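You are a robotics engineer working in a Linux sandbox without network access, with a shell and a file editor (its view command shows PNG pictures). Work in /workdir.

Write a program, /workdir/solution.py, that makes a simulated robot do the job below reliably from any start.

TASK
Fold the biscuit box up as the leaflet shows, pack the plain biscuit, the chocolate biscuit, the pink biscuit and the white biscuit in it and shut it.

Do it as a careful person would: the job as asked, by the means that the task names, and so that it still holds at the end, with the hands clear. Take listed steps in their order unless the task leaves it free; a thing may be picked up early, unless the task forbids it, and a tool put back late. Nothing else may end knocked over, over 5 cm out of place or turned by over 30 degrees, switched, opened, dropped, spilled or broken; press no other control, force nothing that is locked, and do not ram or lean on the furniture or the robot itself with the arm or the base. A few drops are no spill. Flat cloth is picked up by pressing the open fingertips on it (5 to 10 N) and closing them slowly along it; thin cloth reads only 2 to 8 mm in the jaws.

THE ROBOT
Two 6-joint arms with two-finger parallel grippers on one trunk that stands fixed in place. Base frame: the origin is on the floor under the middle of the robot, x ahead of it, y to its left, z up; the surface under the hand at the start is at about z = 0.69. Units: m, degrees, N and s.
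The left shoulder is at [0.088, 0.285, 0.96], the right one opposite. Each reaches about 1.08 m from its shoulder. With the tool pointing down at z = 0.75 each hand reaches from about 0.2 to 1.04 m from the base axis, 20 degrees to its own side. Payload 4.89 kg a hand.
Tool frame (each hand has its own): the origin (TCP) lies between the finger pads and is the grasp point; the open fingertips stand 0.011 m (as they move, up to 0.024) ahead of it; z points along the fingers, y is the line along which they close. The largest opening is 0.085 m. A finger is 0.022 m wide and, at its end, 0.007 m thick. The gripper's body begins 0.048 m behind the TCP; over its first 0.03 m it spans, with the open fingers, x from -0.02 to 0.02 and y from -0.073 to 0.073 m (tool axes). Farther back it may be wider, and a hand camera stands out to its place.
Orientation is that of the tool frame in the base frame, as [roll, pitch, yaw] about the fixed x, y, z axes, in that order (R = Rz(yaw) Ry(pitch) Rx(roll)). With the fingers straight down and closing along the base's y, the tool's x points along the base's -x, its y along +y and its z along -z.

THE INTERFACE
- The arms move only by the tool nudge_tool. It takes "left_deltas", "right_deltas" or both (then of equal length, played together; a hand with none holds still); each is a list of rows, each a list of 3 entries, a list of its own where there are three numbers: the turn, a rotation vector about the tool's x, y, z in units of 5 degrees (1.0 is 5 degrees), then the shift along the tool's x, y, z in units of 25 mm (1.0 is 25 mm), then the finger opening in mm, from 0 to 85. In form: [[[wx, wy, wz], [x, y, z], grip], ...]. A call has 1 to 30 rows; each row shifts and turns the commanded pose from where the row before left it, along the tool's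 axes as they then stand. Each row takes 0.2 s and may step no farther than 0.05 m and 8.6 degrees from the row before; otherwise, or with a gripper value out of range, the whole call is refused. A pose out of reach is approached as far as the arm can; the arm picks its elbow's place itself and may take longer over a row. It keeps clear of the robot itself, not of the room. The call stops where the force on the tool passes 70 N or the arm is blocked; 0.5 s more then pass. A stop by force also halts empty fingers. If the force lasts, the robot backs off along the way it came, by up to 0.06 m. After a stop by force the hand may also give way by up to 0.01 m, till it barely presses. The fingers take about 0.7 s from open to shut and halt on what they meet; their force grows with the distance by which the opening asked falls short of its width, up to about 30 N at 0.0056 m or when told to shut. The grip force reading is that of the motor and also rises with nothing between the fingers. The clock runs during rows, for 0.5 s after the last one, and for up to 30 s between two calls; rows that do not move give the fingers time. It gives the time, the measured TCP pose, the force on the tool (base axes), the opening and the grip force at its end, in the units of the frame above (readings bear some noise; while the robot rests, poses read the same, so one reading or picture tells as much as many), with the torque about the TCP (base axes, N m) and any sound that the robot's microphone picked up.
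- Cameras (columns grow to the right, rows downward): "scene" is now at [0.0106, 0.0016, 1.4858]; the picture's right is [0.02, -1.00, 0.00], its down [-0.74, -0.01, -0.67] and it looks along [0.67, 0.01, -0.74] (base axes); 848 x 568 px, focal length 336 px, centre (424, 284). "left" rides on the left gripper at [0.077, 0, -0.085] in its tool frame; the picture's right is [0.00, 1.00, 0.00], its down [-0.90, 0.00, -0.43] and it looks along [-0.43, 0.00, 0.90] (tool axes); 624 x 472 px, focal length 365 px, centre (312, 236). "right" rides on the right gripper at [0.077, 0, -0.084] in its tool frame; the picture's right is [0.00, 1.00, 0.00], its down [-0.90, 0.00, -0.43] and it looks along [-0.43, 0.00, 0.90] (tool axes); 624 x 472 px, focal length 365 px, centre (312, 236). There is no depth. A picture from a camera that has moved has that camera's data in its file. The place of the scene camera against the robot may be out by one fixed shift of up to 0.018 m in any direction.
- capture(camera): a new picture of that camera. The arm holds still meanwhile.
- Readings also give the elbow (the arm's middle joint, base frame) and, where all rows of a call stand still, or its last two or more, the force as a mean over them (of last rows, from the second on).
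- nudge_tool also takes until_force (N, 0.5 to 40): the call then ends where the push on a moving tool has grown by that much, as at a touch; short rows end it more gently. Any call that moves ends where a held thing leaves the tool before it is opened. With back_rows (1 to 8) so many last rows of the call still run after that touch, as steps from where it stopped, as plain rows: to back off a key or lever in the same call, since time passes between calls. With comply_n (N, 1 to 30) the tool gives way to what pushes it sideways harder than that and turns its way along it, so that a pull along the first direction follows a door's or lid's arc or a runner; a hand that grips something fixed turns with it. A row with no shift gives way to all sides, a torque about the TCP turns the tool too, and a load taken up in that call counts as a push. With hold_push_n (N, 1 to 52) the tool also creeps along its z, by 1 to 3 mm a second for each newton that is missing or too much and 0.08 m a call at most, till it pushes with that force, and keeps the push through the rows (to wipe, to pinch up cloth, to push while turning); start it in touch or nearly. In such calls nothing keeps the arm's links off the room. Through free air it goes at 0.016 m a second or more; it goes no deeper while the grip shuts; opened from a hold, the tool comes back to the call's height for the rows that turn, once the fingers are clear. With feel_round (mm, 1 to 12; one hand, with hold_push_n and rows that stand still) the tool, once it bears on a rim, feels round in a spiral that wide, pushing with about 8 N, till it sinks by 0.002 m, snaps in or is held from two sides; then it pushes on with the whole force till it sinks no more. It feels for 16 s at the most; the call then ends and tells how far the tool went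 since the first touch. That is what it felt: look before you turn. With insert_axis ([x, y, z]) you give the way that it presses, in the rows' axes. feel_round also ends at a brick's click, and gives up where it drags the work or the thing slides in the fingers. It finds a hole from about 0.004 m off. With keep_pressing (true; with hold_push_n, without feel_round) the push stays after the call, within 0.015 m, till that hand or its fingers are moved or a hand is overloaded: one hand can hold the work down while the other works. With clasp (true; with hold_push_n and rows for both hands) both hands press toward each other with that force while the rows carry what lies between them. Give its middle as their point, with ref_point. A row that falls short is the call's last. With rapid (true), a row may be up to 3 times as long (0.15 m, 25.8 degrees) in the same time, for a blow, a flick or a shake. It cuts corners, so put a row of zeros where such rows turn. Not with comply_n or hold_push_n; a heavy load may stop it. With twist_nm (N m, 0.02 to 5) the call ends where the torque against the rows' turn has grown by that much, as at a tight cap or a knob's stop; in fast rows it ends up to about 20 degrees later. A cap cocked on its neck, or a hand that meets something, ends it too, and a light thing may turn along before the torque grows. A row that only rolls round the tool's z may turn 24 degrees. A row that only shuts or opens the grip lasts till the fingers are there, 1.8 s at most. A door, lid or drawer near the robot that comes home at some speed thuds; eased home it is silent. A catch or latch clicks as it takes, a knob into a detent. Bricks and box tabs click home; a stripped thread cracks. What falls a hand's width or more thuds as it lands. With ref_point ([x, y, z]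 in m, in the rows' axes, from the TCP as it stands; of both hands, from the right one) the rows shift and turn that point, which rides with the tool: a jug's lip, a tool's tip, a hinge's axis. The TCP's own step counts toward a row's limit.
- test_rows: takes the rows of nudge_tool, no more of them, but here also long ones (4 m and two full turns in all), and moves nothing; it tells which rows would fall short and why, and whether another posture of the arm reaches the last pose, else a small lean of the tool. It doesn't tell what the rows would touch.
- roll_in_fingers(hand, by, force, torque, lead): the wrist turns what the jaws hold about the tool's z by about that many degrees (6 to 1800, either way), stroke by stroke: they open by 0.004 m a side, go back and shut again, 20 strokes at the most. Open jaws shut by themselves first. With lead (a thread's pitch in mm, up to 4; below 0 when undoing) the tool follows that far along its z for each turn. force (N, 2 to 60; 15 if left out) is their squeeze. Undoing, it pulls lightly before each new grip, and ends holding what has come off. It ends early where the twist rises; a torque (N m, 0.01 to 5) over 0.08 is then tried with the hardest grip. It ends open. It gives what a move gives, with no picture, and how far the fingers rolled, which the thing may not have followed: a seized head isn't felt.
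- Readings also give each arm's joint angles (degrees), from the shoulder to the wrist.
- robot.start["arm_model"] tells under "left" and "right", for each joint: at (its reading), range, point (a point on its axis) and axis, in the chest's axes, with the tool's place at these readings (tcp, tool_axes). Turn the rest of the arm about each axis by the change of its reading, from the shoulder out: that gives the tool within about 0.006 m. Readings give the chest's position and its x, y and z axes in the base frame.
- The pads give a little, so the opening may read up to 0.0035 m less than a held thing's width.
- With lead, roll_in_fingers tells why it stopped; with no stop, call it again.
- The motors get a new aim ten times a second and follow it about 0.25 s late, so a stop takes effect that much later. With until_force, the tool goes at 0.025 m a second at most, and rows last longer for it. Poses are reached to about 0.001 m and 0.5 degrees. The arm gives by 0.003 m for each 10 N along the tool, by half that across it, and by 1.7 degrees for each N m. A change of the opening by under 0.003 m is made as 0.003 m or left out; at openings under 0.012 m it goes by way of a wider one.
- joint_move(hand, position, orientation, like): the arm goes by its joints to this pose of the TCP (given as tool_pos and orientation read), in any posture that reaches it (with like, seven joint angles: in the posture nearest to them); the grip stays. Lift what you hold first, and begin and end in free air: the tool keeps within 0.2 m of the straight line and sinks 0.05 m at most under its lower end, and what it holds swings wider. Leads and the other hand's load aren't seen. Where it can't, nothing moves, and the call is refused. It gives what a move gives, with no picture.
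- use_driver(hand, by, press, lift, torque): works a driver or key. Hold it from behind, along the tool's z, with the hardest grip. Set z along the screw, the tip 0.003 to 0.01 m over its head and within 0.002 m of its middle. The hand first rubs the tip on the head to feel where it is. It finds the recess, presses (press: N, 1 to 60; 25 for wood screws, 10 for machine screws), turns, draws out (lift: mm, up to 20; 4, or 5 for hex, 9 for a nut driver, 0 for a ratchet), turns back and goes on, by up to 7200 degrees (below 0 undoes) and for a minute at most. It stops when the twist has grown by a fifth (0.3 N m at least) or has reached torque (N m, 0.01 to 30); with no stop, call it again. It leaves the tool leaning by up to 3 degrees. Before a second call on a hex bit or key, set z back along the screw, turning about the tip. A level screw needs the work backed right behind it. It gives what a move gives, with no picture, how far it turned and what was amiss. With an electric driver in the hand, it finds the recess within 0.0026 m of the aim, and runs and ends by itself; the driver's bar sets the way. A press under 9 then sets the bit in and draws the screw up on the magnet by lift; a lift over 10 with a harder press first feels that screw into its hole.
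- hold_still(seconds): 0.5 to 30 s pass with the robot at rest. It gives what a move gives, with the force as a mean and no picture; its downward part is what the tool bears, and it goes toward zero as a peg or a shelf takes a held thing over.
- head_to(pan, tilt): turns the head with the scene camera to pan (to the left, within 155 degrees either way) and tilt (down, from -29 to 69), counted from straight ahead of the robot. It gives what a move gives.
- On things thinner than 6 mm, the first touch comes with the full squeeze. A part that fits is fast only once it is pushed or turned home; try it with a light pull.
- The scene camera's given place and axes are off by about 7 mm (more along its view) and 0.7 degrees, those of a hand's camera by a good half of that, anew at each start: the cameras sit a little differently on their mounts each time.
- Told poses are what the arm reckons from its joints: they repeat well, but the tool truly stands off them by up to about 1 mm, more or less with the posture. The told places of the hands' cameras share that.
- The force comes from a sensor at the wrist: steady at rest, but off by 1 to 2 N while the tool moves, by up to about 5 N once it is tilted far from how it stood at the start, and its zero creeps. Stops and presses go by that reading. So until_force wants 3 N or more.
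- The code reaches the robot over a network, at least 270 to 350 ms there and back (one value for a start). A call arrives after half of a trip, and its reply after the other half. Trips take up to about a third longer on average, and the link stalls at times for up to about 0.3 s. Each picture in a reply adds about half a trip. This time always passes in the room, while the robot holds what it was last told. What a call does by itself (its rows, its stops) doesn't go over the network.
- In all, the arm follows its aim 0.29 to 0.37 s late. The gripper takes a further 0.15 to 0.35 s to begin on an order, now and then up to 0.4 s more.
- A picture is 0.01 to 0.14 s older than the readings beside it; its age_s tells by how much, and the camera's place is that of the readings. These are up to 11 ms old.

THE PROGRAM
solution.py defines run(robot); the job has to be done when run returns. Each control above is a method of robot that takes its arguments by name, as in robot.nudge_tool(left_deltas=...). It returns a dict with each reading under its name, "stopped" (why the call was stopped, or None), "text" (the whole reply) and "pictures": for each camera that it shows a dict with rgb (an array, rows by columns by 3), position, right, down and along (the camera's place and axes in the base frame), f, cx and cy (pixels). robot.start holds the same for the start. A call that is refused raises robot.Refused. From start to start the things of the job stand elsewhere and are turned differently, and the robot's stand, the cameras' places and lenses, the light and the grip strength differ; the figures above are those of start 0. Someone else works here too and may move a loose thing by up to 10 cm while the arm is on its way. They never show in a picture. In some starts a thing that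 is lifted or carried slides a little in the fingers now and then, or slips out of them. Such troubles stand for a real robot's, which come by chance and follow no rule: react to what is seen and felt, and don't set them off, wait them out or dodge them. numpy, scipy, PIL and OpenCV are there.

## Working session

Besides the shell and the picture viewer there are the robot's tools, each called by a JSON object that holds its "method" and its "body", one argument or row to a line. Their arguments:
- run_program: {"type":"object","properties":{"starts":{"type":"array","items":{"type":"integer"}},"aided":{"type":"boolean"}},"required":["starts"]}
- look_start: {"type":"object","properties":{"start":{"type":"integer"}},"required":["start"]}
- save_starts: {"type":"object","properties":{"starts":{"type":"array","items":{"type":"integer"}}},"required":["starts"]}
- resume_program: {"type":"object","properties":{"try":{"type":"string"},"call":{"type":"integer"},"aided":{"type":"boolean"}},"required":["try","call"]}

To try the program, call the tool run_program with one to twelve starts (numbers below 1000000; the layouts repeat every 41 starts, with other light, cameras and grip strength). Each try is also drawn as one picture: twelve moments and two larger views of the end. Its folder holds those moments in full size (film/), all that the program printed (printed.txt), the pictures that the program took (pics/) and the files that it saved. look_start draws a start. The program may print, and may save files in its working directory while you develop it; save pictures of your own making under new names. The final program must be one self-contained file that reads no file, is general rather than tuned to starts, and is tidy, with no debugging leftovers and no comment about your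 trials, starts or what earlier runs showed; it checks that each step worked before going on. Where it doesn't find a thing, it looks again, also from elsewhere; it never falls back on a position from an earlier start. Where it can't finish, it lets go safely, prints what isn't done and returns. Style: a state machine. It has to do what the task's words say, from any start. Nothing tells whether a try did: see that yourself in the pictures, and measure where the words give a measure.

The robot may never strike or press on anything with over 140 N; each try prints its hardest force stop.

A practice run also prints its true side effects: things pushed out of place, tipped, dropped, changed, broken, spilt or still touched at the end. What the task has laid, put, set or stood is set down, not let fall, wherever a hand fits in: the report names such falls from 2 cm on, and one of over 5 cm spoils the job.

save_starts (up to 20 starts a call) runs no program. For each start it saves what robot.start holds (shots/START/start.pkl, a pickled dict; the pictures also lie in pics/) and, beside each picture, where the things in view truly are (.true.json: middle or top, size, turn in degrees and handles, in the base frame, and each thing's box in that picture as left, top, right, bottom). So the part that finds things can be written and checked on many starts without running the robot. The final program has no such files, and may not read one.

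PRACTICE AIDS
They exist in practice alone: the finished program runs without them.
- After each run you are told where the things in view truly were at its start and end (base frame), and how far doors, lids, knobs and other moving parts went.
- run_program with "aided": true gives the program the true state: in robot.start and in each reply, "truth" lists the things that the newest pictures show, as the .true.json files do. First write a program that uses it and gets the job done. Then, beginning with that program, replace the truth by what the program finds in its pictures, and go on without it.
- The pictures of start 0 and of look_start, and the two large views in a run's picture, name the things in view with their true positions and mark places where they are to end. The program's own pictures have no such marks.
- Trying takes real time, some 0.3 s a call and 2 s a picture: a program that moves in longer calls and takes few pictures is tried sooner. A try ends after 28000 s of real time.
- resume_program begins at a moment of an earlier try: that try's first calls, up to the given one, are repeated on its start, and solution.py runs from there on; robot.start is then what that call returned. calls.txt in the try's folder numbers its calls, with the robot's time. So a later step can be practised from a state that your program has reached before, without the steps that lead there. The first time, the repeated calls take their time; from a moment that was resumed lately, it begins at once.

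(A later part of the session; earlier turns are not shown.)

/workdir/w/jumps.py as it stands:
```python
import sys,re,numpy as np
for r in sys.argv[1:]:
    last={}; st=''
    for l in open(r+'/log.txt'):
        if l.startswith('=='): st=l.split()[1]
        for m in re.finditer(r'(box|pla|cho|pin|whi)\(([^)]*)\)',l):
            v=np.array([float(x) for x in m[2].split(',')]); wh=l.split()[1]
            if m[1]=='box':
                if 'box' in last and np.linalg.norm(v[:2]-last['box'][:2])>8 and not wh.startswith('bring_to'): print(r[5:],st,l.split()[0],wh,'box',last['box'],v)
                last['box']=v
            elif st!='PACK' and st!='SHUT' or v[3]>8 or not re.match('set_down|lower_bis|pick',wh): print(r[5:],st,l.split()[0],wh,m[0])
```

{"method": "run_program", "body": {
  "starts": [125,130,136,142,146,149,151,154,158,159],
  "aided": true
}}

```text
start 125: the program ran to its end; ended at 1113 s after 426 calls; force stops 0; side effects: none; picture: runs/055_start125/film.png
truly, at the start (base frame, m): biscuit box middle [0.62, -0.111, 0.691], turned -96.0 degrees; plain biscuit middle [0.573, 0.247, 0.708], turned 150.0 degrees; biscuit box inside top [0.621, -0.111, 0.693], turned -96.0 degrees; chocolate biscuit middle [0.532, 0.172, 0.708], turned -160.0 degrees; pink biscuit middle [0.653, 0.199, 0.708], turned -110.0 degrees; white biscuit middle [0.613, 0.125, 0.708], turned -60.0 degrees; biscuit box front wall middle [0.518, -0.1, 0.691], turned to -0.0 degrees (shut 90.0, open 0.0); biscuit box wall top middle [0.489, -0.097, 0.691], turned to -0.0 degrees (shut 90.0, open 0.0); biscuit box right front ear middle [0.506, -0.212, 0.691], turned to -0.0 degrees (shut 90.0, open 0.0); biscuit box inner wall middle [0.461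, -0.094, 0.691], turned to -0.0 degrees (shut 90.0, open 0.0); biscuit box right side middle [0.608, -0.222, 0.691], turned to -0.0 degrees (shut 90.0, open 0.0); biscuit box left front ear middle [0.529, 0.011, 0.691], turned to -0.0 degrees (shut 90.0, open 0.0); biscuit box left side middle [0.631, 0.001, 0.691], turned to -0.0 degrees (shut 90.0, open 0.0); biscuit box back wall middle [0.721, -0.121, 0.691], turned to -0.0 degrees (shut 90.0, open 0.0); biscuit box right back ear middle [0.709, -0.232, 0.691], turned to 0.0 degrees (shut 90.0, open 0.0); biscuit tray middle [0.592, 0.186, 0.694], turned -120.0 degrees
truly, at the end (base frame, m): biscuit box middle [0.624, -0.098, 0.691], turned 180.0 degrees; plain biscuit middle [0.66, -0.129, 0.707], turned 143.0 degrees; biscuit box inside top [0.624, -0.099, 0.693], turned 180.0 degrees; chocolate biscuit middle [0.587, -0.071, 0.707], turned -167.0 degrees; pink biscuit middle [0.587, -0.13, 0.707], turned -117.0 degrees; white biscuit middle [0.66, -0.071, 0.707], turned -67.0 degrees; biscuit box right back ear middle [0.565, -0.171, 0.717], turned to 89.4 degrees (shut 90.0, open 0.0); biscuit tray middle [0.592, 0.186, 0.694], turned -120.0 degrees; biscuit box back wall middle [0.623, -0.175, 0.717], turned to 87.5 degrees (shut 90.0, open 0.0); biscuit box right lid wing middle [0.542, -0.101, 0.724], turned to 91.4 degrees (shut 90.0, open 0.0); biscuit box left back ear middle [0.682, -0.172, 0.717], turned to 89.4 degrees (shut 90.0, open 0.0); biscuit box right side middle [0.537, -0.097, 0.717], turned to 89.2 degrees (shut 90.0, open 0.0); biscuit box lid middle [0.624, -0.105, 0.744], turned to 91.7 degrees (shut 90.0, open 0.0); cooling rack middle [0.72, 0.7, 0.699], turned -92.0 degrees
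truly, parts that move: biscuit box front wall turns from 90 (shut) to 0 (open) degrees: -0 at the start, -0 to 90.5 on the way, 89.4 at the end; biscuit box wall top turns from 90 (shut) to 0 (open) degrees: -0 at the start, -0 to 97.8 on the way, 87.3 at the end; biscuit box right front ear turns from 90 (shut) to 0 (open) degrees: -0 at the start, -6.2 to 146.2 on the way, 89.6 at the end; biscuit box inner wall turns from 90 (shut) to 0 (open) degrees: -0 at the start, -0 to 108.4 on the way, 91.9 at the end; biscuit box right side turns from 90 (shut) to 0 (open) degrees: -0 at the start, -0 to 137.6 on the way, 89.2 at the end; biscuit box left front ear turns from 90 (shut) to 0 (open) degrees: -0 at the start, -5.5 to 148 on the way, 89.6 at the end; biscuit box left side turns from 90 (shut) to 0 (open) degrees: -0 at the start, -0 to 137.2 on the way, 89.6 at the end; biscuit box back wall turns from 90 (shut) to 0 (open) degrees: -0 at the start, -0.1 to 89.7 on the way, 87.5 at the end
The biscuits are packed and the box is shut.

start 130: the program ran to its end; ended at 1109 s after 439 calls; force stops 0; side effects: none; picture: runs/055_start130/film.png
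truly, at the start (base frame, m): biscuit box middle [0.663, -0.212, 0.691], turned -119.0 degrees; plain biscuit middle [0.824, -0.002, 0.708], turned 6.0 degrees; biscuit box inside top [0.665, -0.212, 0.693], turned -119.0 degrees; chocolate biscuit middle [0.812, 0.082, 0.708], turned 56.0 degrees; pink biscuit middle [0.731, -0.011, 0.708], turned 106.0 degrees; white biscuit middle [0.72, 0.073, 0.708], turned 156.0 degrees; biscuit box right side middle [0.609, -0.31, 0.691], turned to 0.0 degrees (shut 90.0, open 0.0); biscuit box right front ear middle [0.519, -0.26, 0.691], turned to -0.0 degrees (shut 90.0, open 0.0); biscuit box right back ear middle [0.698, -0.359, 0.691], turned to 0.0 degrees (shut 90.0, open 0.0); biscuit box front wall middle [0.574, -0.162, 0.691], turned to -0.0 degrees (shut 90.0, open 0.0); biscuit box back wall middle [0.753, -0.261, 0.691], turned to -0.0 degrees (shut 90.0, open 0.0); biscuit box wall top middle [0.548, -0.148, 0.691], turned to -0.0 degrees (shut 90.0, open 0.0); biscuit box inner wall middle [0.523, -0.134, 0.691], turned to -0.0 degrees (shut 90.0, open 0.0); biscuit box left side middle [0.717, -0.113, 0.691], turned to -0.0 degrees (shut 90.0, open 0.0); biscuit box right lid wing middle [0.791, -0.398, 0.691], turned to 0.0 degrees (shut 90.0, open 0.0); biscuit box lid middle [0.837, -0.308, 0.691], turned to 0.0 degrees (shut 90.0, open 0.0)
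truly, at the end (base frame, m): biscuit box middle [0.633, -0.192, 0.691], turned 175.0 degrees; plain biscuit middle [0.665, -0.228, 0.707], turned -6.0 degrees; biscuit box inside top [0.633, -0.194, 0.693], turned 175.0 degrees; chocolate biscuit middle [0.599, -0.162, 0.707], turned 45.0 degrees; pink biscuit middle [0.594, -0.221, 0.707], turned 95.0 degrees; white biscuit middle [0.669, -0.168, 0.707], turned 145.0 degrees; biscuit box right back ear middle [0.568, -0.26, 0.717], turned to 89.4 degrees (shut 90.0, open 0.0); biscuit box back wall middle [0.626, -0.27, 0.717], turned to 87.4 degrees (shut 90.0, open 0.0); biscuit box right lid wing middle [0.552, -0.189, 0.725], turned to 92.4 degrees (shut 90.0, open 0.0); biscuit box right side middle [0.546, -0.185, 0.717], turned to 89.2 degrees (shut 90.0, open 0.0); biscuit box lid middle [0.632, -0.2, 0.744], turned to 91.4 degrees (shut 90.0, open 0.0); biscuit box left back ear middle [0.684, -0.271, 0.717], turned to 89.4 degrees (shut 90.0, open 0.0); biscuit box left lid wing middle [0.714, -0.203, 0.725], turned to 90.8 degrees (shut 90.0, open 0.0); biscuit box right front ear middle [0.582, -0.114, 0.717], turned to 89.6 degrees (shut 90.0, open 0.0); biscuit box wall top middle [0.639, -0.119, 0.743], turned to 88.0 degrees (shut 90.0, open 0.0); biscuit box left side middle [0.719, -0.2, 0.717], turned to 89.9 degrees (shut 90.0, open 0.0)
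truly, parts that move: biscuit box right side turns from 90 (shut) to 0 (open) degrees: 0 at the start, 0 to 137.5 on the way, 89.2 at the end; biscuit box right front ear turns from 90 (shut) to 0 (open) degrees: -0 at the start, -6 to 149.7 on the way, 89.6 at the end; biscuit box right back ear turns from 90 (shut) to 0 (open) degrees: 0 at the start, -6 to 147.1 on the way, 89.4 at the end; biscuit box front wall turns from 90 (shut) to 0 (open) degrees: -0 at the start, -0 to 90.6 on the way, 89.4 at the end; biscuit box back wall turns from 90 (shut) to 0 (open) degrees: -0 at the start, -0 to 90.5 on the way, 87.4 at the end; biscuit box wall top turns from 90 (shut) to 0 (open) degrees: -0 at the start, -0 to 98.4 on the way, 88 at the end; biscuit box inner wall turns from 90 (shut) to 0 (open) degrees: -0 at the start, -0 to 109 on the way, 91.2 at the end; biscuit box left side turns from 90 (shut) to 0 (open) degrees: -0 at the start, -0 to 138.1 on the way, 89.9 at the end
The biscuits are packed and the box is shut.

start 136: the program ran to its end; ended at 1150 s after 441 calls; force stops 0; side effects: none; picture: runs/055_start136/film.png
truly, at the start (base frame, m): biscuit box middle [0.712, -0.175, 0.691], turned -102.0 degrees; plain biscuit middle [0.781, 0.141, 0.708], turned 100.0 degrees; biscuit box inside top [0.714, -0.176, 0.693], turned -102.0 degrees; chocolate biscuit middle [0.698, 0.123, 0.708], turned 150.0 degrees; pink biscuit middle [0.797, 0.049, 0.708], turned -160.0 degrees; white biscuit middle [0.713, 0.032, 0.708], turned -110.0 degrees; biscuit box right side middle [0.689, -0.285, 0.691], turned to -0.0 degrees (shut 90.0, open 0.0); biscuit box right front ear middle [0.589, -0.263, 0.691], turned to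 -0.0 degrees (shut 90.0, open 0.0); biscuit box right back ear middle [0.788, -0.306, 0.691], turned to 0.0 degrees (shut 90.0, open 0.0); biscuit box front wall middle [0.612, -0.154, 0.691], turned to -0.0 degrees (shut 90.0, open 0.0); biscuit box wall top middle [0.584, -0.148, 0.691], turned to -0.0 degrees (shut 90.0, open 0.0); biscuit tray middle [0.747, 0.087, 0.694], turned -170.0 degrees; biscuit box inner wall middle [0.556, -0.142, 0.691], turned to -0.0 degrees (shut 90.0, open 0.0); biscuit box back wall middle [0.812, -0.197, 0.691], turned to -0.0 degrees (shut 90.0, open 0.0); biscuit box right lid wing middle [0.889, -0.317, 0.691], turned to 0.0 degrees (shut 90.0, open 0.0); biscuit box left side middle [0.736, -0.066, 0.691], turned to -0.0 degrees (shut 90.0, open 0.0)
truly, at the end (base frame, m): biscuit box middle [0.666, -0.159, 0.691], turned 179.0 degrees; plain biscuit middle [0.702, -0.192, 0.707], turned 93.0 degrees; biscuit box inside top [0.666, -0.161, 0.693], turned 179.0 degrees; chocolate biscuit middle [0.631, -0.132, 0.707], turned 143.0 degrees; pink biscuit middle [0.632, -0.191, 0.707], turned -168.0 degrees; white biscuit middle [0.703, -0.133, 0.707], turned -118.0 degrees; biscuit box right back ear middle [0.607, -0.232, 0.717], turned to 89.4 degrees (shut 90.0, open 0.0); biscuit box back wall middle [0.665, -0.237, 0.717], turned to 87.4 degrees (shut 90.0, open 0.0); biscuit box right lid wing middle [0.584, -0.162, 0.724], turned to 90.5 degrees (shut 90.0, open 0.0); biscuit box right side middle [0.579, -0.158, 0.717], turned to 89.2 degrees (shut 90.0, open 0.0); biscuit box lid middle [0.666, -0.166, 0.744], turned to 91.6 degrees (shut 90.0, open 0.0); biscuit box left back ear middle [0.723, -0.233, 0.717],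 turned to 89.4 degrees (shut 90.0, open 0.0); biscuit box right front ear middle [0.61, -0.085, 0.717], turned to 89.6 degrees (shut 90.0, open 0.0); biscuit box left lid wing middle [0.747, -0.164, 0.724], turned to 92.4 degrees (shut 90.0, open 0.0)
truly, parts that move: biscuit box right side turns from 90 (shut) to 0 (open) degrees: -0 at the start, -0 to 136.7 on the way, 89.2 at the end; biscuit box right front ear turns from 90 (shut) to 0 (open) degrees: -0 at the start, -4.4 to 145.6 on the way, 89.6 at the end; biscuit box right back ear turns from 90 (shut) to 0 (open) degrees: 0 at the start, -4.3 to 151.7 on the way, 89.4 at the end; biscuit box front wall turns from 90 (shut) to 0 (open) degrees: -0 at the start, -0.1 to 90.6 on the way, 89.4 at the end; biscuit box wall top turns from 90 (shut) to 0 (open) degrees: -0 at the start, -0 to 97.6 on the way, 87.5 at the end; biscuit box inner wall turns from 90 (shut) to 0 (open) degrees: -0 at the start, -0 to 109.1 on the way, 91.7 at the end; biscuit box back wall turns from 90 (shut) to 0 (open) degrees: -0 at the start, -0.3 to 89.8 on the way, 87.4 at the end; biscuit box right lid wing turns from 90 (shut) to 0 (open) degrees: 0 at the start, 0 to 152.2 on the way, 90.5 at the end
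The biscuits are packed and the box is shut.

start 142: the program ran to its end; ended at 1156 s after 451 calls; force stops 0; side effects: none; picture: runs/055_start142/film.png
truly, at the start (base frame, m): biscuit box middle [0.642, -0.214, 0.691], turned -98.0 degrees; plain biscuit middle [0.624, 0.115, 0.708], turned 166.0 degrees; biscuit box inside top [0.644, -0.214, 0.693], turned -98.0 degrees; chocolate biscuit middle [0.605, 0.032, 0.708], turned -144.0 degrees; pink biscuit middle [0.714, 0.091, 0.708], turned -94.0 degrees; white biscuit middle [0.695, 0.008, 0.708], turned -44.0 degrees; box leaflet middle [0.925, 0.134, 0.823], turned -90.0 degrees; biscuit box right side middle [0.626, -0.325, 0.691], turned to -0.0 degrees (shut 90.0, open 0.0); biscuit box right front ear middle [0.525, -0.31, 0.691], turned to -0.0 degrees (shut 90.0, open 0.0); biscuit box front wall middle [0.541, -0.199, 0.691], turned to -0.0 degrees (shut 90.0, open 0.0); biscuit box right back ear middle [0.727, -0.34, 0.691], turned to 0.0 degrees (shut 90.0, open 0.0); biscuit tray middle [0.659, 0.062, 0.694], turned -104.0 degrees; biscuit box wall top middle [0.513, -0.195, 0.691], turned to -0.0 degrees (shut 90.0, open 0.0); biscuit box back wall middle [0.743, -0.229, 0.691], turned to -0.0 degrees (shut 90.0, open 0.0); biscuit box inner wall middle [0.484, -0.191, 0.691], turned to -0.0 degrees (shut 90.0, open 0.0); biscuit box left side middle [0.659, -0.103, 0.691], turned to -0.0 degrees (shut 90.0, open 0.0)
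truly, at the end (base frame, m): biscuit box middle [0.624, -0.19, 0.691], turned 180.0 degrees; plain biscuit middle [0.66, -0.222, 0.707], turned 158.0 degrees; biscuit box inside top [0.624, -0.192, 0.693], turned 180.0 degrees; chocolate biscuit middle [0.588, -0.161, 0.707], turned -151.0 degrees; pink biscuit middle [0.589, -0.222, 0.707], turned -101.0 degrees; white biscuit middle [0.661, -0.163, 0.707], turned -52.0 degrees; biscuit box right back ear middle [0.566, -0.264, 0.717], turned to 89.4 degrees (shut 90.0, open 0.0); biscuit box back wall middle [0.624, -0.268, 0.717], turned to 87.5 degrees (shut 90.0, open 0.0); biscuit box right lid wing middle [0.543, -0.194, 0.724], turned to 91.2 degrees (shut 90.0, open 0.0); biscuit box right side middle [0.537, -0.19, 0.717], turned to 89.2 degrees (shut 90.0, open 0.0); biscuit box lid middle [0.624, -0.197, 0.744], turned to 91.5 degrees (shut 90.0, open 0.0); biscuit box left back ear middle [0.682, -0.264, 0.717], turned to 89.4 degrees (shut 90.0, open 0.0); biscuit box right front ear middle [0.567, -0.117, 0.717], turned to 89.6 degrees (shut 90.0, open 0.0); biscuit box left lid wing middle [0.705, -0.194, 0.724], turned to 92.2 degrees (shut 90.0, open 0.0); biscuit box wall top middle [0.624, -0.117, 0.743], turned to 87.7 degrees (shut 90.0, open 0.0); biscuit box lid flap middle [0.624, -0.125, 0.724], turned to 88.1 degrees (shut 90.0, open 0.0)
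truly, parts that move: biscuit box right side turns from 90 (shut) to 0 (open) degrees: -0 at the start, -0 to 137 on the way, 89.2 at the end; biscuit box right front ear turns from 90 (shut) to 0 (open) degrees: -0 at the start, -4.9 to 149 on the way, 89.6 at the end; biscuit box front wall turns from 90 (shut) to 0 (open) degrees: -0 at the start, -0 to 90.6 on the way, 89.4 at the end; biscuit box right back ear turns from 90 (shut) to 0 (open) degrees: 0 at the start, -4.9 to 147.6 on the way, 89.4 at the end; biscuit box wall top turns from 90 (shut) to 0 (open) degrees: -0 at the start, -0 to 98 on the way, 87.7 at the end; biscuit box back wall turns from 90 (shut) to 0 (open) degrees: -0 at the start, -0.2 to 89.8 on the way, 87.5 at the end; biscuit box inner wall turns from 90 (shut) to 0 (open) degrees: -0 at the start, -0 to 108.4 on the way, 91.5 at the end; biscuit box left side turns from 90 (shut) to 0 (open) degrees: -0 at the start, -0 to 137.2 on the way, 89.7 at the end
The biscuits are packed and the box is shut.

start 146: the program ran to its end; ended at 1105 s after 431 calls; force stops 0; side effects: none; picture: runs/055_start146/film.png
truly, at the start (base frame, m): biscuit box middle [0.661, -0.223, 0.691], turned -90.0 degrees; plain biscuit middle [0.633, 0.012, 0.708], turned -65.0 degrees; biscuit box inside top [0.663, -0.223, 0.693], turned -90.0 degrees; chocolate biscuit middle [0.71, 0.05, 0.708], turned -15.0 degrees; pink biscuit middle [0.595, 0.097, 0.708], turned 35.0 degrees; white biscuit middle [0.671, 0.135, 0.708], turned 85.0 degrees; biscuit box right front ear middle [0.559, -0.336, 0.691], turned to -0.0 degrees (shut 90.0, open 0.0); biscuit box wall top middle [0.53, -0.224, 0.691], turned to -0.0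 degrees (shut 90.0, open 0.0); biscuit box inner wall middle [0.502, -0.224, 0.691], turned to -0.0 degrees (shut 90.0, open 0.0); biscuit box front wall middle [0.559, -0.223, 0.691], turned to -0.0 degrees (shut 90.0, open 0.0); biscuit box right side middle [0.662, -0.335, 0.691], turned to -0.0 degrees (shut 90.0, open 0.0); biscuit box left front ear middle [0.558, -0.111, 0.691], turned to -0.0 degrees (shut 90.0, open 0.0); biscuit box left side middle [0.661, -0.111, 0.691], turned to -0.0 degrees (shut 90.0, open 0.0); biscuit tray middle [0.653, 0.073, 0.694], turned 25.0 degrees; biscuit box right back ear middle [0.764, -0.334, 0.691], turned to 0.0 degrees (shut 90.0, open 0.0); biscuit box back wall middle [0.764, -0.222, 0.691], turned to -0.0 degrees (shut 90.0, open 0.0)
truly, at the end (base frame, m): biscuit box middle [0.624, -0.193, 0.691], turned 180.0 degrees; plain biscuit middle [0.66, -0.225, 0.707], turned -73.0 degrees; biscuit box inside top [0.624, -0.194, 0.693], turned 180.0 degrees; chocolate biscuit middle [0.587, -0.165, 0.707], turned -23.0 degrees; pink biscuit middle [0.588, -0.226, 0.707], turned 28.0 degrees; white biscuit middle [0.661, -0.168, 0.707], turned 78.0 degrees; biscuit box right back ear middle [0.565, -0.266, 0.717], turned to 89.4 degrees (shut 90.0, open 0.0); biscuit box back wall middle [0.623, -0.271, 0.717], turned to 87.5 degrees (shut 90.0, open 0.0); biscuit box right lid wing middle [0.542, -0.196, 0.724], turned to 91.7 degrees (shut 90.0, open 0.0); biscuit box right side middle [0.537, -0.192, 0.717], turned to 89.2 degrees (shut 90.0, open 0.0); biscuit box lid middle [0.624, -0.2, 0.744], turned to 91.6 degrees (shut 90.0, open 0.0); biscuit box left back ear middle [0.681, -0.267, 0.717], turned to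 89.4 degrees (shut 90.0, open 0.0); biscuit box right front ear middle [0.567, -0.119, 0.717], turned to 89.6 degrees (shut 90.0, open 0.0); biscuit box left lid wing middle [0.705, -0.197, 0.724], turned to 92.7 degrees (shut 90.0, open 0.0); biscuit box wall top middle [0.624, -0.119, 0.743], turned to 87.9 degrees (shut 90.0, open 0.0); biscuit box lid flap middle [0.624, -0.128, 0.724], turned to 88.0 degrees (shut 90.0, open 0.0)
truly, parts that move: biscuit box right front ear turns from 90 (shut) to 0 (open) degrees: -0 at the start, -6.6 to 147.4 on the way, 89.6 at the end; biscuit box wall top turns from 90 (shut) to 0 (open) degrees: -0 at the start, -0 to 98 on the way, 87.9 at the end; biscuit box inner wall turns from 90 (shut) to 0 (open) degrees: -0 at the start, -0 to 109.1 on the way, 91.3 at the end; biscuit box front wall turns from 90 (shut) to 0 (open) degrees: -0 at the start, -0 to 90.5 on the way, 89.4 at the end; biscuit box right side turns from 90 (shut) to 0 (open) degrees: -0 at the start, -0 to 137.8 on the way, 89.2 at the end; biscuit box left front ear turns from 90 (shut) to 0 (open) degrees: -0 at the start, -5.6 to 148.4 on the way, 89.6 at the end; biscuit box left side turns from 90 (shut) to 0 (open) degrees: -0 at the start, -0 to 137.3 on the way, 89.7 at the end; biscuit box right back ear turns from 90 (shut) to 0 (open) degrees: 0 at the start, -6.6 to 148.6 on the way, 89.4 at the end
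The biscuits are packed and the box is shut.

start 149: the program ran to its end; ended at 1199 s after 466 calls; force stops 0; side effects: none; picture: runs/055_start149/film.png
truly, at the start (base frame, m): biscuit box middle [0.685, -0.219, 0.691], turned -107.0 degrees; plain biscuit middle [0.725, 0.0, 0.708], turned 8.0 degrees; biscuit box inside top [0.687, -0.22, 0.693], turned -107.0 degrees; chocolate biscuit middle [0.711, 0.084, 0.708], turned 58.0 degrees; pink biscuit middle [0.632, -0.011, 0.708], turned 108.0 degrees; white biscuit middle [0.619, 0.073, 0.708], turned 158.0 degrees; biscuit box right side middle [0.652, -0.326, 0.691], turned to 0.0 degrees (shut 90.0, open 0.0); biscuit box right back ear middle [0.749, -0.357, 0.691], turned to 0.0 degrees (shut 90.0, open 0.0); biscuit box back wall middle [0.783, -0.25, 0.691], turned to -0.0 degrees (shut 90.0, open 0.0); biscuit box right front ear middle [0.554, -0.295, 0.691], turned to -0.0 degrees (shut 90.0, open 0.0); biscuit box front wall middle [0.588, -0.189, 0.691], turned to -0.0 degrees (shut 90.0, open 0.0); biscuit box wall top middle [0.56, -0.18, 0.691], turned to -0.0 degrees (shut 90.0, open 0.0); biscuit box right lid wing middle [0.848, -0.377, 0.691], turned to 0.0 degrees (shut 90.0, open 0.0); biscuit box lid middle [0.875, -0.279, 0.691], turned to 0.0 degrees (shut 90.0, open 0.0); biscuit box left side middle [0.719, -0.112, 0.691], turned to -0.0 degrees (shut 90.0, open 0.0); biscuit box left back ear middle [0.816, -0.143, 0.691], turned to 0.0 degrees (shut 90.0, open 0.0)
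truly, at the end (base frame, m): biscuit box middle [0.622, -0.188, 0.691], turned 179.0 degrees; plain biscuit middle [0.659, -0.222, 0.707], turned 0.0 degrees; biscuit box inside top [0.622, -0.19, 0.693], turned 179.0 degrees; chocolate biscuit middle [0.586, -0.162, 0.707], turned 47.0 degrees; pink biscuit middle [0.586, -0.22, 0.707], turned 101.0 degrees; white biscuit middle [0.658, -0.161, 0.707], turned 150.0 degrees; biscuit box right back ear middle [0.563, -0.261, 0.717], turned to 89.4 degrees (shut 90.0, open 0.0); biscuit box back wall middle [0.621, -0.266, 0.717], turned to 87.4 degrees (shut 90.0, open 0.0); biscuit box right lid wing middle [0.541, -0.191, 0.725], turned to 93.1 degrees (shut 90.0, open 0.0); biscuit box right side middle [0.536, -0.187, 0.717], turned to 89.2 degrees (shut 90.0, open 0.0); biscuit box lid middle [0.622, -0.195, 0.744], turned to 91.3 degrees (shut 90.0, open 0.0); biscuit box left back ear middle [0.68, -0.262, 0.717], turned to 89.4 degrees (shut 90.0, open 0.0); biscuit box right front ear middle [0.566, -0.114, 0.717], turned to 89.6 degrees (shut 90.0, open 0.0); biscuit box left lid wing middle [0.704, -0.193, 0.725], turned to 92.0 degrees (shut 90.0, open 0.0); biscuit box wall top middle [0.623, -0.114, 0.743], turned to 88.7 degrees (shut 90.0, open 0.0); biscuit box lid flap middle [0.623, -0.123, 0.725], turned to 88.2 degrees (shut 90.0, open 0.0)
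truly, parts that move: biscuit box right side turns from 90 (shut) to 0 (open) degrees: 0 at the start, 0 to 137.5 on the way, 89.2 at the end; biscuit box right back ear turns from 90 (shut) to 0 (open) degrees: 0 at the start, -6 to 147.1 on the way, 89.4 at the end; biscuit box back wall turns from 90 (shut) to 0 (open) degrees: -0 at the start, -0.1 to 88.2 on the way, 87.4 at the end; biscuit box right front ear turns from 90 (shut) to 0 (open) degrees: -0 at the start, -6 to 150.3 on the way, 89.6 at the end; biscuit box front wall turns from 90 (shut) to 0 (open) degrees: -0 at the start, -0 to 90.6 on the way, 89.4 at the end; biscuit box wall top turns from 90 (shut) to 0 (open) degrees: -0 at the start, -0 to 97.7 on the way, 88.7 at the end; biscuit box right lid wing turns from 90 (shut) to 0 (open) degrees: 0 at the start, 0 to 155.8 on the way, 93.1 at the end; biscuit box lid turns from 90 (shut) to 0 (open) degrees: 0 at the start, -2.7 to 91.3 on the way, 91.3 at the end
Setback while folding the ears in: the right front ear has not stayed folded
The biscuits are packed and the box is shut.

start 151: the program ran to its end; ended at 1141 s after 441 calls; force stops 0; side effects: none; picture: runs/055_start151/film.png
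truly, at the start (base frame, m): biscuit box middle [0.61, -0.21, 0.691], turned -101.0 degrees; plain biscuit middle [0.743, 0.014, 0.708], turned -13.0 degrees; biscuit box inside top [0.612, -0.21, 0.693], turned -101.0 degrees; chocolate biscuit middle [0.76, 0.098, 0.708], turned 37.0 degrees; pink biscuit middle [0.653, 0.036, 0.708], turned 87.0 degrees; white biscuit middle [0.669, 0.119, 0.708], turned 137.0 degrees; biscuit box right back ear middle [0.688, -0.34, 0.691], turned to 0.0 degrees (shut 90.0, open 0.0); biscuit box right lid wing middle [0.788, -0.349, 0.691], turned to 0.0 degrees (shut 90.0, open 0.0); biscuit box right side middle [0.588, -0.32, 0.691], turned to -0.0 degrees (shut 90.0, open 0.0); biscuit box back wall middle [0.71, -0.23, 0.691], turned to -0.0 degrees (shut 90.0, open 0.0); biscuit box lid middle [0.805, -0.249, 0.691], turned to 0.0 degrees (shut 90.0, open 0.0); biscuit tray middle [0.707, 0.067, 0.694], turned 77.0 degrees; biscuit box right front ear middle [0.487, -0.299, 0.691], turned to -0.0 degrees (shut 90.0, open 0.0); biscuit box lid flap middle [0.896, -0.268, 0.691], turned to 0.0 degrees (shut 90.0, open 0.0); biscuit box left back ear middle [0.732, -0.12, 0.691], turned to 0.0 degrees (shut 90.0, open 0.0); biscuit box front wall middle [0.51, -0.189, 0.691], turned to -0.0 degrees (shut 90.0, open 0.0)
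truly, at the end (base frame, m): biscuit box middle [0.602, -0.176, 0.691], turned -180.0 degrees; plain biscuit middle [0.639, -0.209, 0.707], turned -19.0 degrees; biscuit box inside top [0.602, -0.178, 0.693], turned -180.0 degrees; chocolate biscuit middle [0.564, -0.148, 0.707], turned 30.0 degrees; pink biscuit middle [0.568, -0.208, 0.707], turned 81.0 degrees; white biscuit middle [0.637, -0.149, 0.707], turned 131.0 degrees; biscuit box right back ear middle [0.544, -0.25, 0.717], turned to 89.4 degrees (shut 90.0, open 0.0); biscuit box back wall middle [0.602, -0.254, 0.717], turned to 87.5 degrees (shut 90.0, open 0.0); biscuit box right lid wing middle [0.52, -0.18, 0.724], turned to 91.1 degrees (shut 90.0, open 0.0); biscuit box right side middle [0.515, -0.176, 0.717], turned to 89.2 degrees (shut 90.0, open 0.0); biscuit box lid middle [0.602, -0.183, 0.744], turned to 91.6 degrees (shut 90.0, open 0.0); biscuit box left back ear middle [0.66, -0.249, 0.717], turned to 89.4 degrees (shut 90.0, open 0.0); biscuit box left lid wing middle [0.683, -0.18, 0.724], turned to 91.9 degrees (shut 90.0, open 0.0); biscuit box right front ear middle [0.544, -0.103, 0.717], turned to 89.6 degrees (shut 90.0, open 0.0); biscuit box wall top middle [0.601, -0.103, 0.743], turned to 88.4 degrees (shut 90.0, open 0.0); biscuit box left side middle [0.689, -0.176, 0.717], turned to 89.2 degrees (shut 90.0, open 0.0)
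truly, parts that move: biscuit box right back ear turns from 90 (shut) to 0 (open) degrees: 0 at the start, -4.9 to 149.6 on the way, 89.4 at the end; biscuit box right lid wing turns from 90 (shut) to 0 (open) degrees: 0 at the start, 0 to 152.7 on the way, 91.1 at the end; biscuit box right side turns from 90 (shut) to 0 (open) degrees: -0 at the start, -0 to 136.9 on the way, 89.2 at the end; biscuit box back wall turns from 90 (shut) to 0 (open) degrees: -0 at the start, -0.1 to 90.5 on the way, 87.5 at the end; biscuit box lid turns from 90 (shut) to 0 (open) degrees: 0 at the start, -1 to 91.6 on the way, 91.6 at the end; biscuit box right front ear turns from 90 (shut) to 0 (open) degrees: -0 at the start, -4.9 to 146.2 on the way, 89.6 at the end; biscuit box lid flap turns from 90 (shut) to 0 (open) degrees: 0 at the start, 0 to 103.1 on the way, 88 at the end; biscuit box left back ear turns from 90 (shut) to 0 (open) degrees: 0 at the start, -3.4 to 148.3 on the way, 89.4 at the end
The biscuits are packed and the box is shut.

start 154: the program ran to its end; ended at 1110 s after 450 calls; force stops 0; side effects: none; picture: runs/055_start154/film.png
truly, at the start (base frame, m): biscuit box middle [0.714, -0.142, 0.691], turned -105.0 degrees; plain biscuit middle [0.84, 0.137, 0.708], turned 47.0 degrees; biscuit box inside top [0.716, -0.142, 0.693], turned -105.0 degrees; chocolate biscuit middle [0.777, 0.193, 0.708], turned 97.0 degrees; pink biscuit middle [0.776, 0.07, 0.708], turned 147.0 degrees; white biscuit middle [0.713, 0.126, 0.708], turned -163.0 degrees; biscuit box right front ear middle [0.586, -0.223, 0.691], turned to -0.0 degrees (shut 90.0, open 0.0); biscuit box front wall middle [0.616, -0.115, 0.691], turned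 to -0.0 degrees (shut 90.0, open 0.0); biscuit box wall top middle [0.588, -0.108, 0.691], turned to -0.0 degrees (shut 90.0, open 0.0); biscuit box inner wall middle [0.56, -0.1, 0.691], turned to -0.0 degrees (shut 90.0, open 0.0); biscuit box right side middle [0.685, -0.25, 0.691], turned to 0.0 degrees (shut 90.0, open 0.0); biscuit box left front ear middle [0.645, -0.007, 0.691], turned to -0.0 degrees (shut 90.0, open 0.0); biscuit box left side middle [0.744, -0.034, 0.691], turned to -0.0 degrees (shut 90.0, open 0.0); biscuit box right back ear middle [0.784, -0.276, 0.691], turned to 0.0 degrees (shut 90.0, open 0.0); biscuit box back wall middle [0.813, -0.168, 0.691], turned to -0.0 degrees (shut 90.0, open 0.0); biscuit box left back ear middle [0.842, -0.06, 0.691], turned to 0.0 degrees (shut 90.0, open 0.0)
truly, at the end (base frame, m): biscuit box middle [0.676, -0.132, 0.691], turned -180.0 degrees; plain biscuit middle [0.712, -0.165, 0.707], turned 43.0 degrees; biscuit box inside top [0.676, -0.134, 0.693], turned -180.0 degrees; chocolate biscuit middle [0.639, -0.107, 0.707], turned 93.0 degrees; pink biscuit middle [0.64, -0.165, 0.707], turned 140.0 degrees; white biscuit middle [0.712, -0.105, 0.707], turned -169.0 degrees; biscuit box right back ear middle [0.618, -0.206, 0.717], turned to 89.4 degrees (shut 90.0, open 0.0); biscuit box back wall middle [0.677, -0.21, 0.717], turned to 87.4 degrees (shut 90.0, open 0.0); biscuit box right lid wing middle [0.595, -0.136, 0.725], turned to 92.4 degrees (shut 90.0, open 0.0); biscuit box right side middle [0.59, -0.133, 0.717], turned to 89.2 degrees (shut 90.0, open 0.0); biscuit box lid middle [0.676, -0.14, 0.744], turned to 91.3 degrees (shut 90.0, open 0.0); biscuit box left back ear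 middle [0.735, -0.206, 0.717], turned to 89.4 degrees (shut 90.0, open 0.0)
truly, parts that move: biscuit box right front ear turns from 90 (shut) to 0 (open) degrees: -0 at the start, -2.9 to 152.1 on the way, 89.6 at the end; biscuit box front wall turns from 90 (shut) to 0 (open) degrees: -0 at the start, -0 to 90.6 on the way, 89.4 at the end; biscuit box wall top turns from 90 (shut) to 0 (open) degrees: -0 at the start, -0 to 96.9 on the way, 87.9 at the end; biscuit box inner wall turns from 90 (shut) to 0 (open) degrees: -0 at the start, -0 to 108.6 on the way, 91.3 at the end; biscuit box right side turns from 90 (shut) to 0 (open) degrees: 0 at the start, 0 to 135.9 on the way, 89.2 at the end; biscuit box left front ear turns from 90 (shut) to 0 (open) degrees: -0 at the start, -5.2 to 149.6 on the way, 89.6 at the end; biscuit box left side turns from 90 (shut) to 0 (open) degrees: -0 at the start, -0 to 137.1 on the way, 89.7 at the end; biscuit box right back ear turns from 90 (shut) to 0 (open) degrees: 0 at the start, -2.9 to 147.4 on the way, 89.4 at the end
Setback while folding the lid's flap in: the left hand has met something on its way down
The biscuits are packed and the box is shut.

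start 158: the program ran to its end; ended at 1121 s after 454 calls; force stops 0; side effects: none; picture: runs/055_start158/film.png
truly, at the start (base frame, m): biscuit box middle [0.62, -0.228, 0.691], turned -92.0 degrees; plain biscuit middle [0.616, -0.004, 0.708], turned -82.0 degrees; biscuit box inside top [0.622, -0.228, 0.693], turned -92.0 degrees; chocolate biscuit middle [0.7, 0.01, 0.708], turned -32.0 degrees; pink biscuit middle [0.604, 0.088, 0.708], turned 18.0 degrees; white biscuit middle [0.688, 0.102, 0.708], turned 68.0 degrees; biscuit box front wall middle [0.518, -0.225, 0.691], turned to -0.0 degrees (shut 90.0, open 0.0); biscuit box wall top middle [0.489, -0.224, 0.691], turned to -0.0 degrees (shut 90.0, open 0.0); biscuit box right side middle [0.617, -0.34, 0.691], turned to -0.0 degrees (shut 90.0, open 0.0); biscuit box inner wall middle [0.461, -0.223, 0.691], turned to -0.0 degrees (shut 90.0, open 0.0); biscuit box left side middle [0.624, -0.116, 0.691], turned to -0.0 degrees (shut 90.0, open 0.0); biscuit box right front ear middle [0.514, -0.337, 0.691], turned to -0.0 degrees (shut 90.0, open 0.0); biscuit box left front ear middle [0.522, -0.113, 0.691], turned to -0.0 degrees (shut 90.0, open 0.0); biscuit box back wall middle [0.723, -0.232, 0.691], turned to -0.0 degrees (shut 90.0, open 0.0); biscuit box right back ear middle [0.718, -0.344, 0.691], turned to 0.0 degrees (shut 90.0, open 0.0); biscuit box left back ear middle [0.726, -0.12, 0.691], turned to 0.0 degrees (shut 90.0, open 0.0)
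truly, at the end (base frame, m): biscuit box middle [0.625, -0.206, 0.691], turned 179.0 degrees; plain biscuit middle [0.662, -0.237, 0.707], turned -89.0 degrees; biscuit box inside top [0.625, -0.208, 0.693], turned 179.0 degrees; chocolate biscuit middle [0.591, -0.178, 0.707], turned -39.0 degrees; pink biscuit middle [0.591, -0.238, 0.707], turned 11.0 degrees; white biscuit middle [0.662, -0.179, 0.707], turned 61.0 degrees; biscuit box right back ear middle [0.566, -0.279, 0.717], turned to 89.4 degrees (shut 90.0, open 0.0); biscuit box back wall middle [0.625, -0.284, 0.717], turned to 87.4 degrees (shut 90.0, open 0.0); biscuit box right lid wing middle [0.544, -0.209, 0.725], turned to 91.0 degrees (shut 90.0, open 0.0); biscuit box right side middle [0.539, -0.205, 0.717], turned to 89.1 degrees (shut 90.0, open 0.0); biscuit box lid middle [0.625, -0.213, 0.744], turned to 91.3 degrees (shut 90.0, open 0.0); biscuit box left back ear middle [0.683, -0.28, 0.717], turned to 89.4 degrees (shut 90.0, open 0.0); biscuit box right front ear middle [0.569, -0.132, 0.717], turned to 89.6 degrees (shut 90.0, open 0.0); cooling rack middle [0.72, 0.6, 0.699], turned -92.0 degrees; biscuit box wall top middle [0.626, -0.132, 0.743], turned to 87.3 degrees (shut 90.0, open 0.0); biscuit box left lid wing middle [0.707, -0.21, 0.725], turned to 90.9 degrees (shut 90.0, open 0.0)
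truly, parts that move: biscuit box front wall turns from 90 (shut) to 0 (open) degrees: -0 at the start, -0 to 90.6 on the way, 89.4 at the end; biscuit box wall top turns from 90 (shut) to 0 (open) degrees: -0 at the start, -0 to 94.3 on the way, 87.3 at the end; biscuit box right side turns from 90 (shut) to 0 (open) degrees: -0 at the start, -0 to 134.4 on the way, 89.1 at the end; biscuit box inner wall turns from 90 (shut) to 0 (open) degrees: -0 at the start, -0 to 108.2 on the way, 91.9 at the end; biscuit box left side turns from 90 (shut) to 0 (open) degrees: -0 at the start, -0 to 137.2 on the way, 89.6 at the end; biscuit box right front ear turns from 90 (shut) to 0 (open) degrees: -0 at the start, -0.4 to 148.7 on the way, 89.6 at the end; biscuit box left front ear turns from 90 (shut) to 0 (open) degrees: -0 at the start, -5.5 to 147.8 on the way, 89.6 at the end; biscuit box back wall turns from 90 (shut) to 0 (open) degrees: -0 at the start, -0.2 to 89.4 on the way, 87.4 at the end
The biscuits are packed and the box is shut.

start 159: the program ran to its end; ended at 1105 s after 452 calls; force stops 0; side effects: none; picture: runs/055_start159/film.png
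truly, at the start (base frame, m): biscuit box middle [0.721, -0.159, 0.691], turned -107.0 degrees; plain biscuit middle [0.692, 0.152, 0.708], turned 156.0 degrees; biscuit box inside top [0.723, -0.16, 0.693], turned -107.0 degrees; chocolate biscuit middle [0.658, 0.074, 0.708], turned -154.0 degrees; pink biscuit middle [0.776, 0.113, 0.708], turned -104.0 degrees; white biscuit middle [0.743, 0.035, 0.708], turned -54.0 degrees; biscuit box right side middle [0.688, -0.266, 0.691], turned to 0.0 degrees (shut 90.0, open 0.0); biscuit box right front ear middle [0.59, -0.236, 0.691], turned to -0.0 degrees (shut 90.0, open 0.0); biscuit box right back ear middle [0.785, -0.296, 0.691], turned to 0.0 degrees (shut 90.0, open 0.0); biscuit box front wall middle [0.623, -0.129, 0.691], turned to -0.0 degrees (shut 90.0, open 0.0); biscuit box wall top middle [0.596, -0.121, 0.691], turned to -0.0 degrees (shut 90.0, open 0.0); biscuit box inner wall middle [0.568, -0.112, 0.691], turned to -0.0 degrees (shut 90.0, open 0.0); biscuit box back wall middle [0.819, -0.189, 0.691], turned to -0.0 degrees (shut 90.0, open 0.0); biscuit tray middle [0.717, 0.094, 0.694], turned -114.0 degrees; biscuit box right lid wing middle [0.885, -0.315, 0.691], turned to 0.0 degrees (shut 90.0, open 0.0); biscuit box left side middle [0.754, -0.052, 0.691], turned to -0.0 degrees (shut 90.0, open 0.0)
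truly, at the end (base frame, m): biscuit box middle [0.672, -0.151, 0.691], turned 180.0 degrees; plain biscuit middle [0.712, -0.188, 0.707], turned 174.0 degrees; biscuit box inside top [0.672, -0.153, 0.693], turned 180.0 degrees; chocolate biscuit middle [0.636, -0.124, 0.707], turned -166.0 degrees; pink biscuit middle [0.638, -0.184, 0.707], turned -111.0 degrees; white biscuit middle [0.709, -0.124, 0.707], turned -61.0 degrees; biscuit box right back ear middle [0.614, -0.225, 0.717], turned to 89.4 degrees (shut 90.0, open 0.0); biscuit box back wall middle [0.672, -0.229, 0.717], turned to 87.5 degrees (shut 90.0, open 0.0); biscuit box right lid wing middle [0.591, -0.155, 0.724], turned to 91.7 degrees (shut 90.0, open 0.0); biscuit box right side middle [0.585, -0.151, 0.717], turned to 89.2 degrees (shut 90.0, open 0.0); biscuit box lid middle [0.672, -0.159, 0.743], turned to 91.8 degrees (shut 90.0, open 0.0); biscuit box left back ear middle [0.73, -0.225, 0.717], turned to 89.4 degrees (shut 90.0, open 0.0); biscuit box right front ear middle [0.615, -0.078, 0.717], turned to 89.6 degrees (shut 90.0, open 0.0)
truly, parts that move: biscuit box right side turns from 90 (shut) to 0 (open) degrees: 0 at the start, 0 to 137.4 on the way, 89.2 at the end; biscuit box right front ear turns from 90 (shut) to 0 (open) degrees: -0 at the start, -5.9 to 148.3 on the way, 89.6 at the end; biscuit box right back ear turns from 90 (shut) to 0 (open) degrees: 0 at the start, -5.9 to 146.7 on the way, 89.4 at the end; biscuit box front wall turns from 90 (shut) to 0 (open) degrees: -0 at the start, -0 to 90.6 on the way, 89.4 at the end; biscuit box wall top turns from 90 (shut) to 0 (open) degrees: -0 at the start, -0 to 97.9 on the way, 88.4 at the end; biscuit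 box inner wall turns from 90 (shut) to 0 (open) degrees: -0 at the start, -0 to 109.2 on the way, 90.8 at the end; biscuit box back wall turns from 90 (shut) to 0 (open) degrees: -0 at the start, -0.3 to 89.1 on the way, 87.5 at the end; biscuit box right lid wing turns from 90 (shut) to 0 (open) degrees: 0 at the start, 0 to 154.6 on the way, 91.7 at the end
The biscuits are packed and the box is shut.
```

```bash
cd /workdir; cp job.py w/job_055.py; for s in 149 154; do grep -B7 -A1 "SETBACK" runs/055_start$s/log.txt | cut -c1-200; done; python3 w/jumps.py runs/055_* | grep -v SHUT | head -20;  sed -n '/== PACK/,/set_down/p' runs/055_start159/log.txt | tail -12 | cut -c1-150
```

```text
#146 ears:1060 L(-12.9,45.8,68.8) F(0.5,0.7,-1.8) w0.0  
#147 park:851 L(-164.4,697.9,230.4) F(0.1,0.0,-0.9) w0.0  
#148 park:851 L(-166.3,698.5,229.4) F(0.7,0.7,-0.6) w0.0  
#149 locate:770 R(-41.2,0.3,173.4) F(0.1,0.2,-0.1) w0.0  
#150 locate:770 R(-39.9,-0.1,169.9) F(-0.3,-0.1,-0.6) w0.0  
#151 locate:771 right  
   fit right err (2.2,0.1,-0.5) 111 0.62 0.4 left back ear=88 left front ear=88 left side=84 right back ear=88 right front ear=88 right side=83 
!! SETBACK the right front ear has not stayed folded
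#152 park:851 R(-156.6,-164.1,229.9) F(-0.0,0.7,-0.8) w0.0  
   fit right err (-0.1,-1.8,0.4) 287 0.95 0.4 back wall=4 left wing=93 lid=0 right wing=89 
== FLAP after call 305 t=800 RS=90 RB=88 RF=90 LS=90 LF=89 LB=89 BW=2 IW=91 WT=88 FW=90 LID=-0 FL=3 LW=92 RW=93
#306 hold_lid:1175 R(329.3,-30.1,151.4) F(0.0,0.3,-0.6) w0.0  
#307 hold_lid:1175 R(329.9,-30.8,149.7) F(-0.2,-0.4,0.3) w0.0  
#308 hold_down:872 L(164.4,-2.7,67.4) F(-0.6,-0.6,-1.3) w0.0  
#309 hold_down:872 L(165.7,-0.2,70.1) F(-0.8,-0.7,-1.5) w0.0  
#310 hold_down:873 L(165.7,0.4,11.4) F(-0.8,-0.7,0.2) w0.0 box(679,-134,6,-90,3) stopped in row 6 (left hand): the force on the tool changed by as much as was asked; the c
!! SETBACK the left hand has met something on its way down
#311 park:851 R(293.3,-221.2,229.6) F(0.0,0.1,0.0) w0.0  
   see pink (-3.3,3.6)
   see white (-2.1,5.4)
#348 pick:1225 L(-302.8,20.7,75.0) F(-0.3,0.1,0.9) w72.4  
#349 pick:1226 left  
   see plain (-2.0,4.2)
   see chocolate (4.4,17.7)
#350 pick:1236 L(-303.8,21.1,58.3) F(-0.3,0.5,0.6) w72.4  
#351 pick:1237 L(-303.7,21.3,12.7) F(-0.4,0.3,0.7) w72.4  
#352 pick:1239 L(-304.8,20.6,17.0) F(-0.2,0.2,0.4) w55.2 g0.1  
#353 pick:1239 L(-303.9,20.8,12.6) F(0.0,0.1,0.5) w52.4 g0.0  
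#354 pick:1239 L(-303.9,20.9,13.4) F(0.1,0.6,1.3) w51.3 g6.0  
#355 set_down:1248 L(31.1,34.5,75.2) F(-0.7,0.6,0.2) w50.8 g5.0 pla(34,36,80,0) 
```

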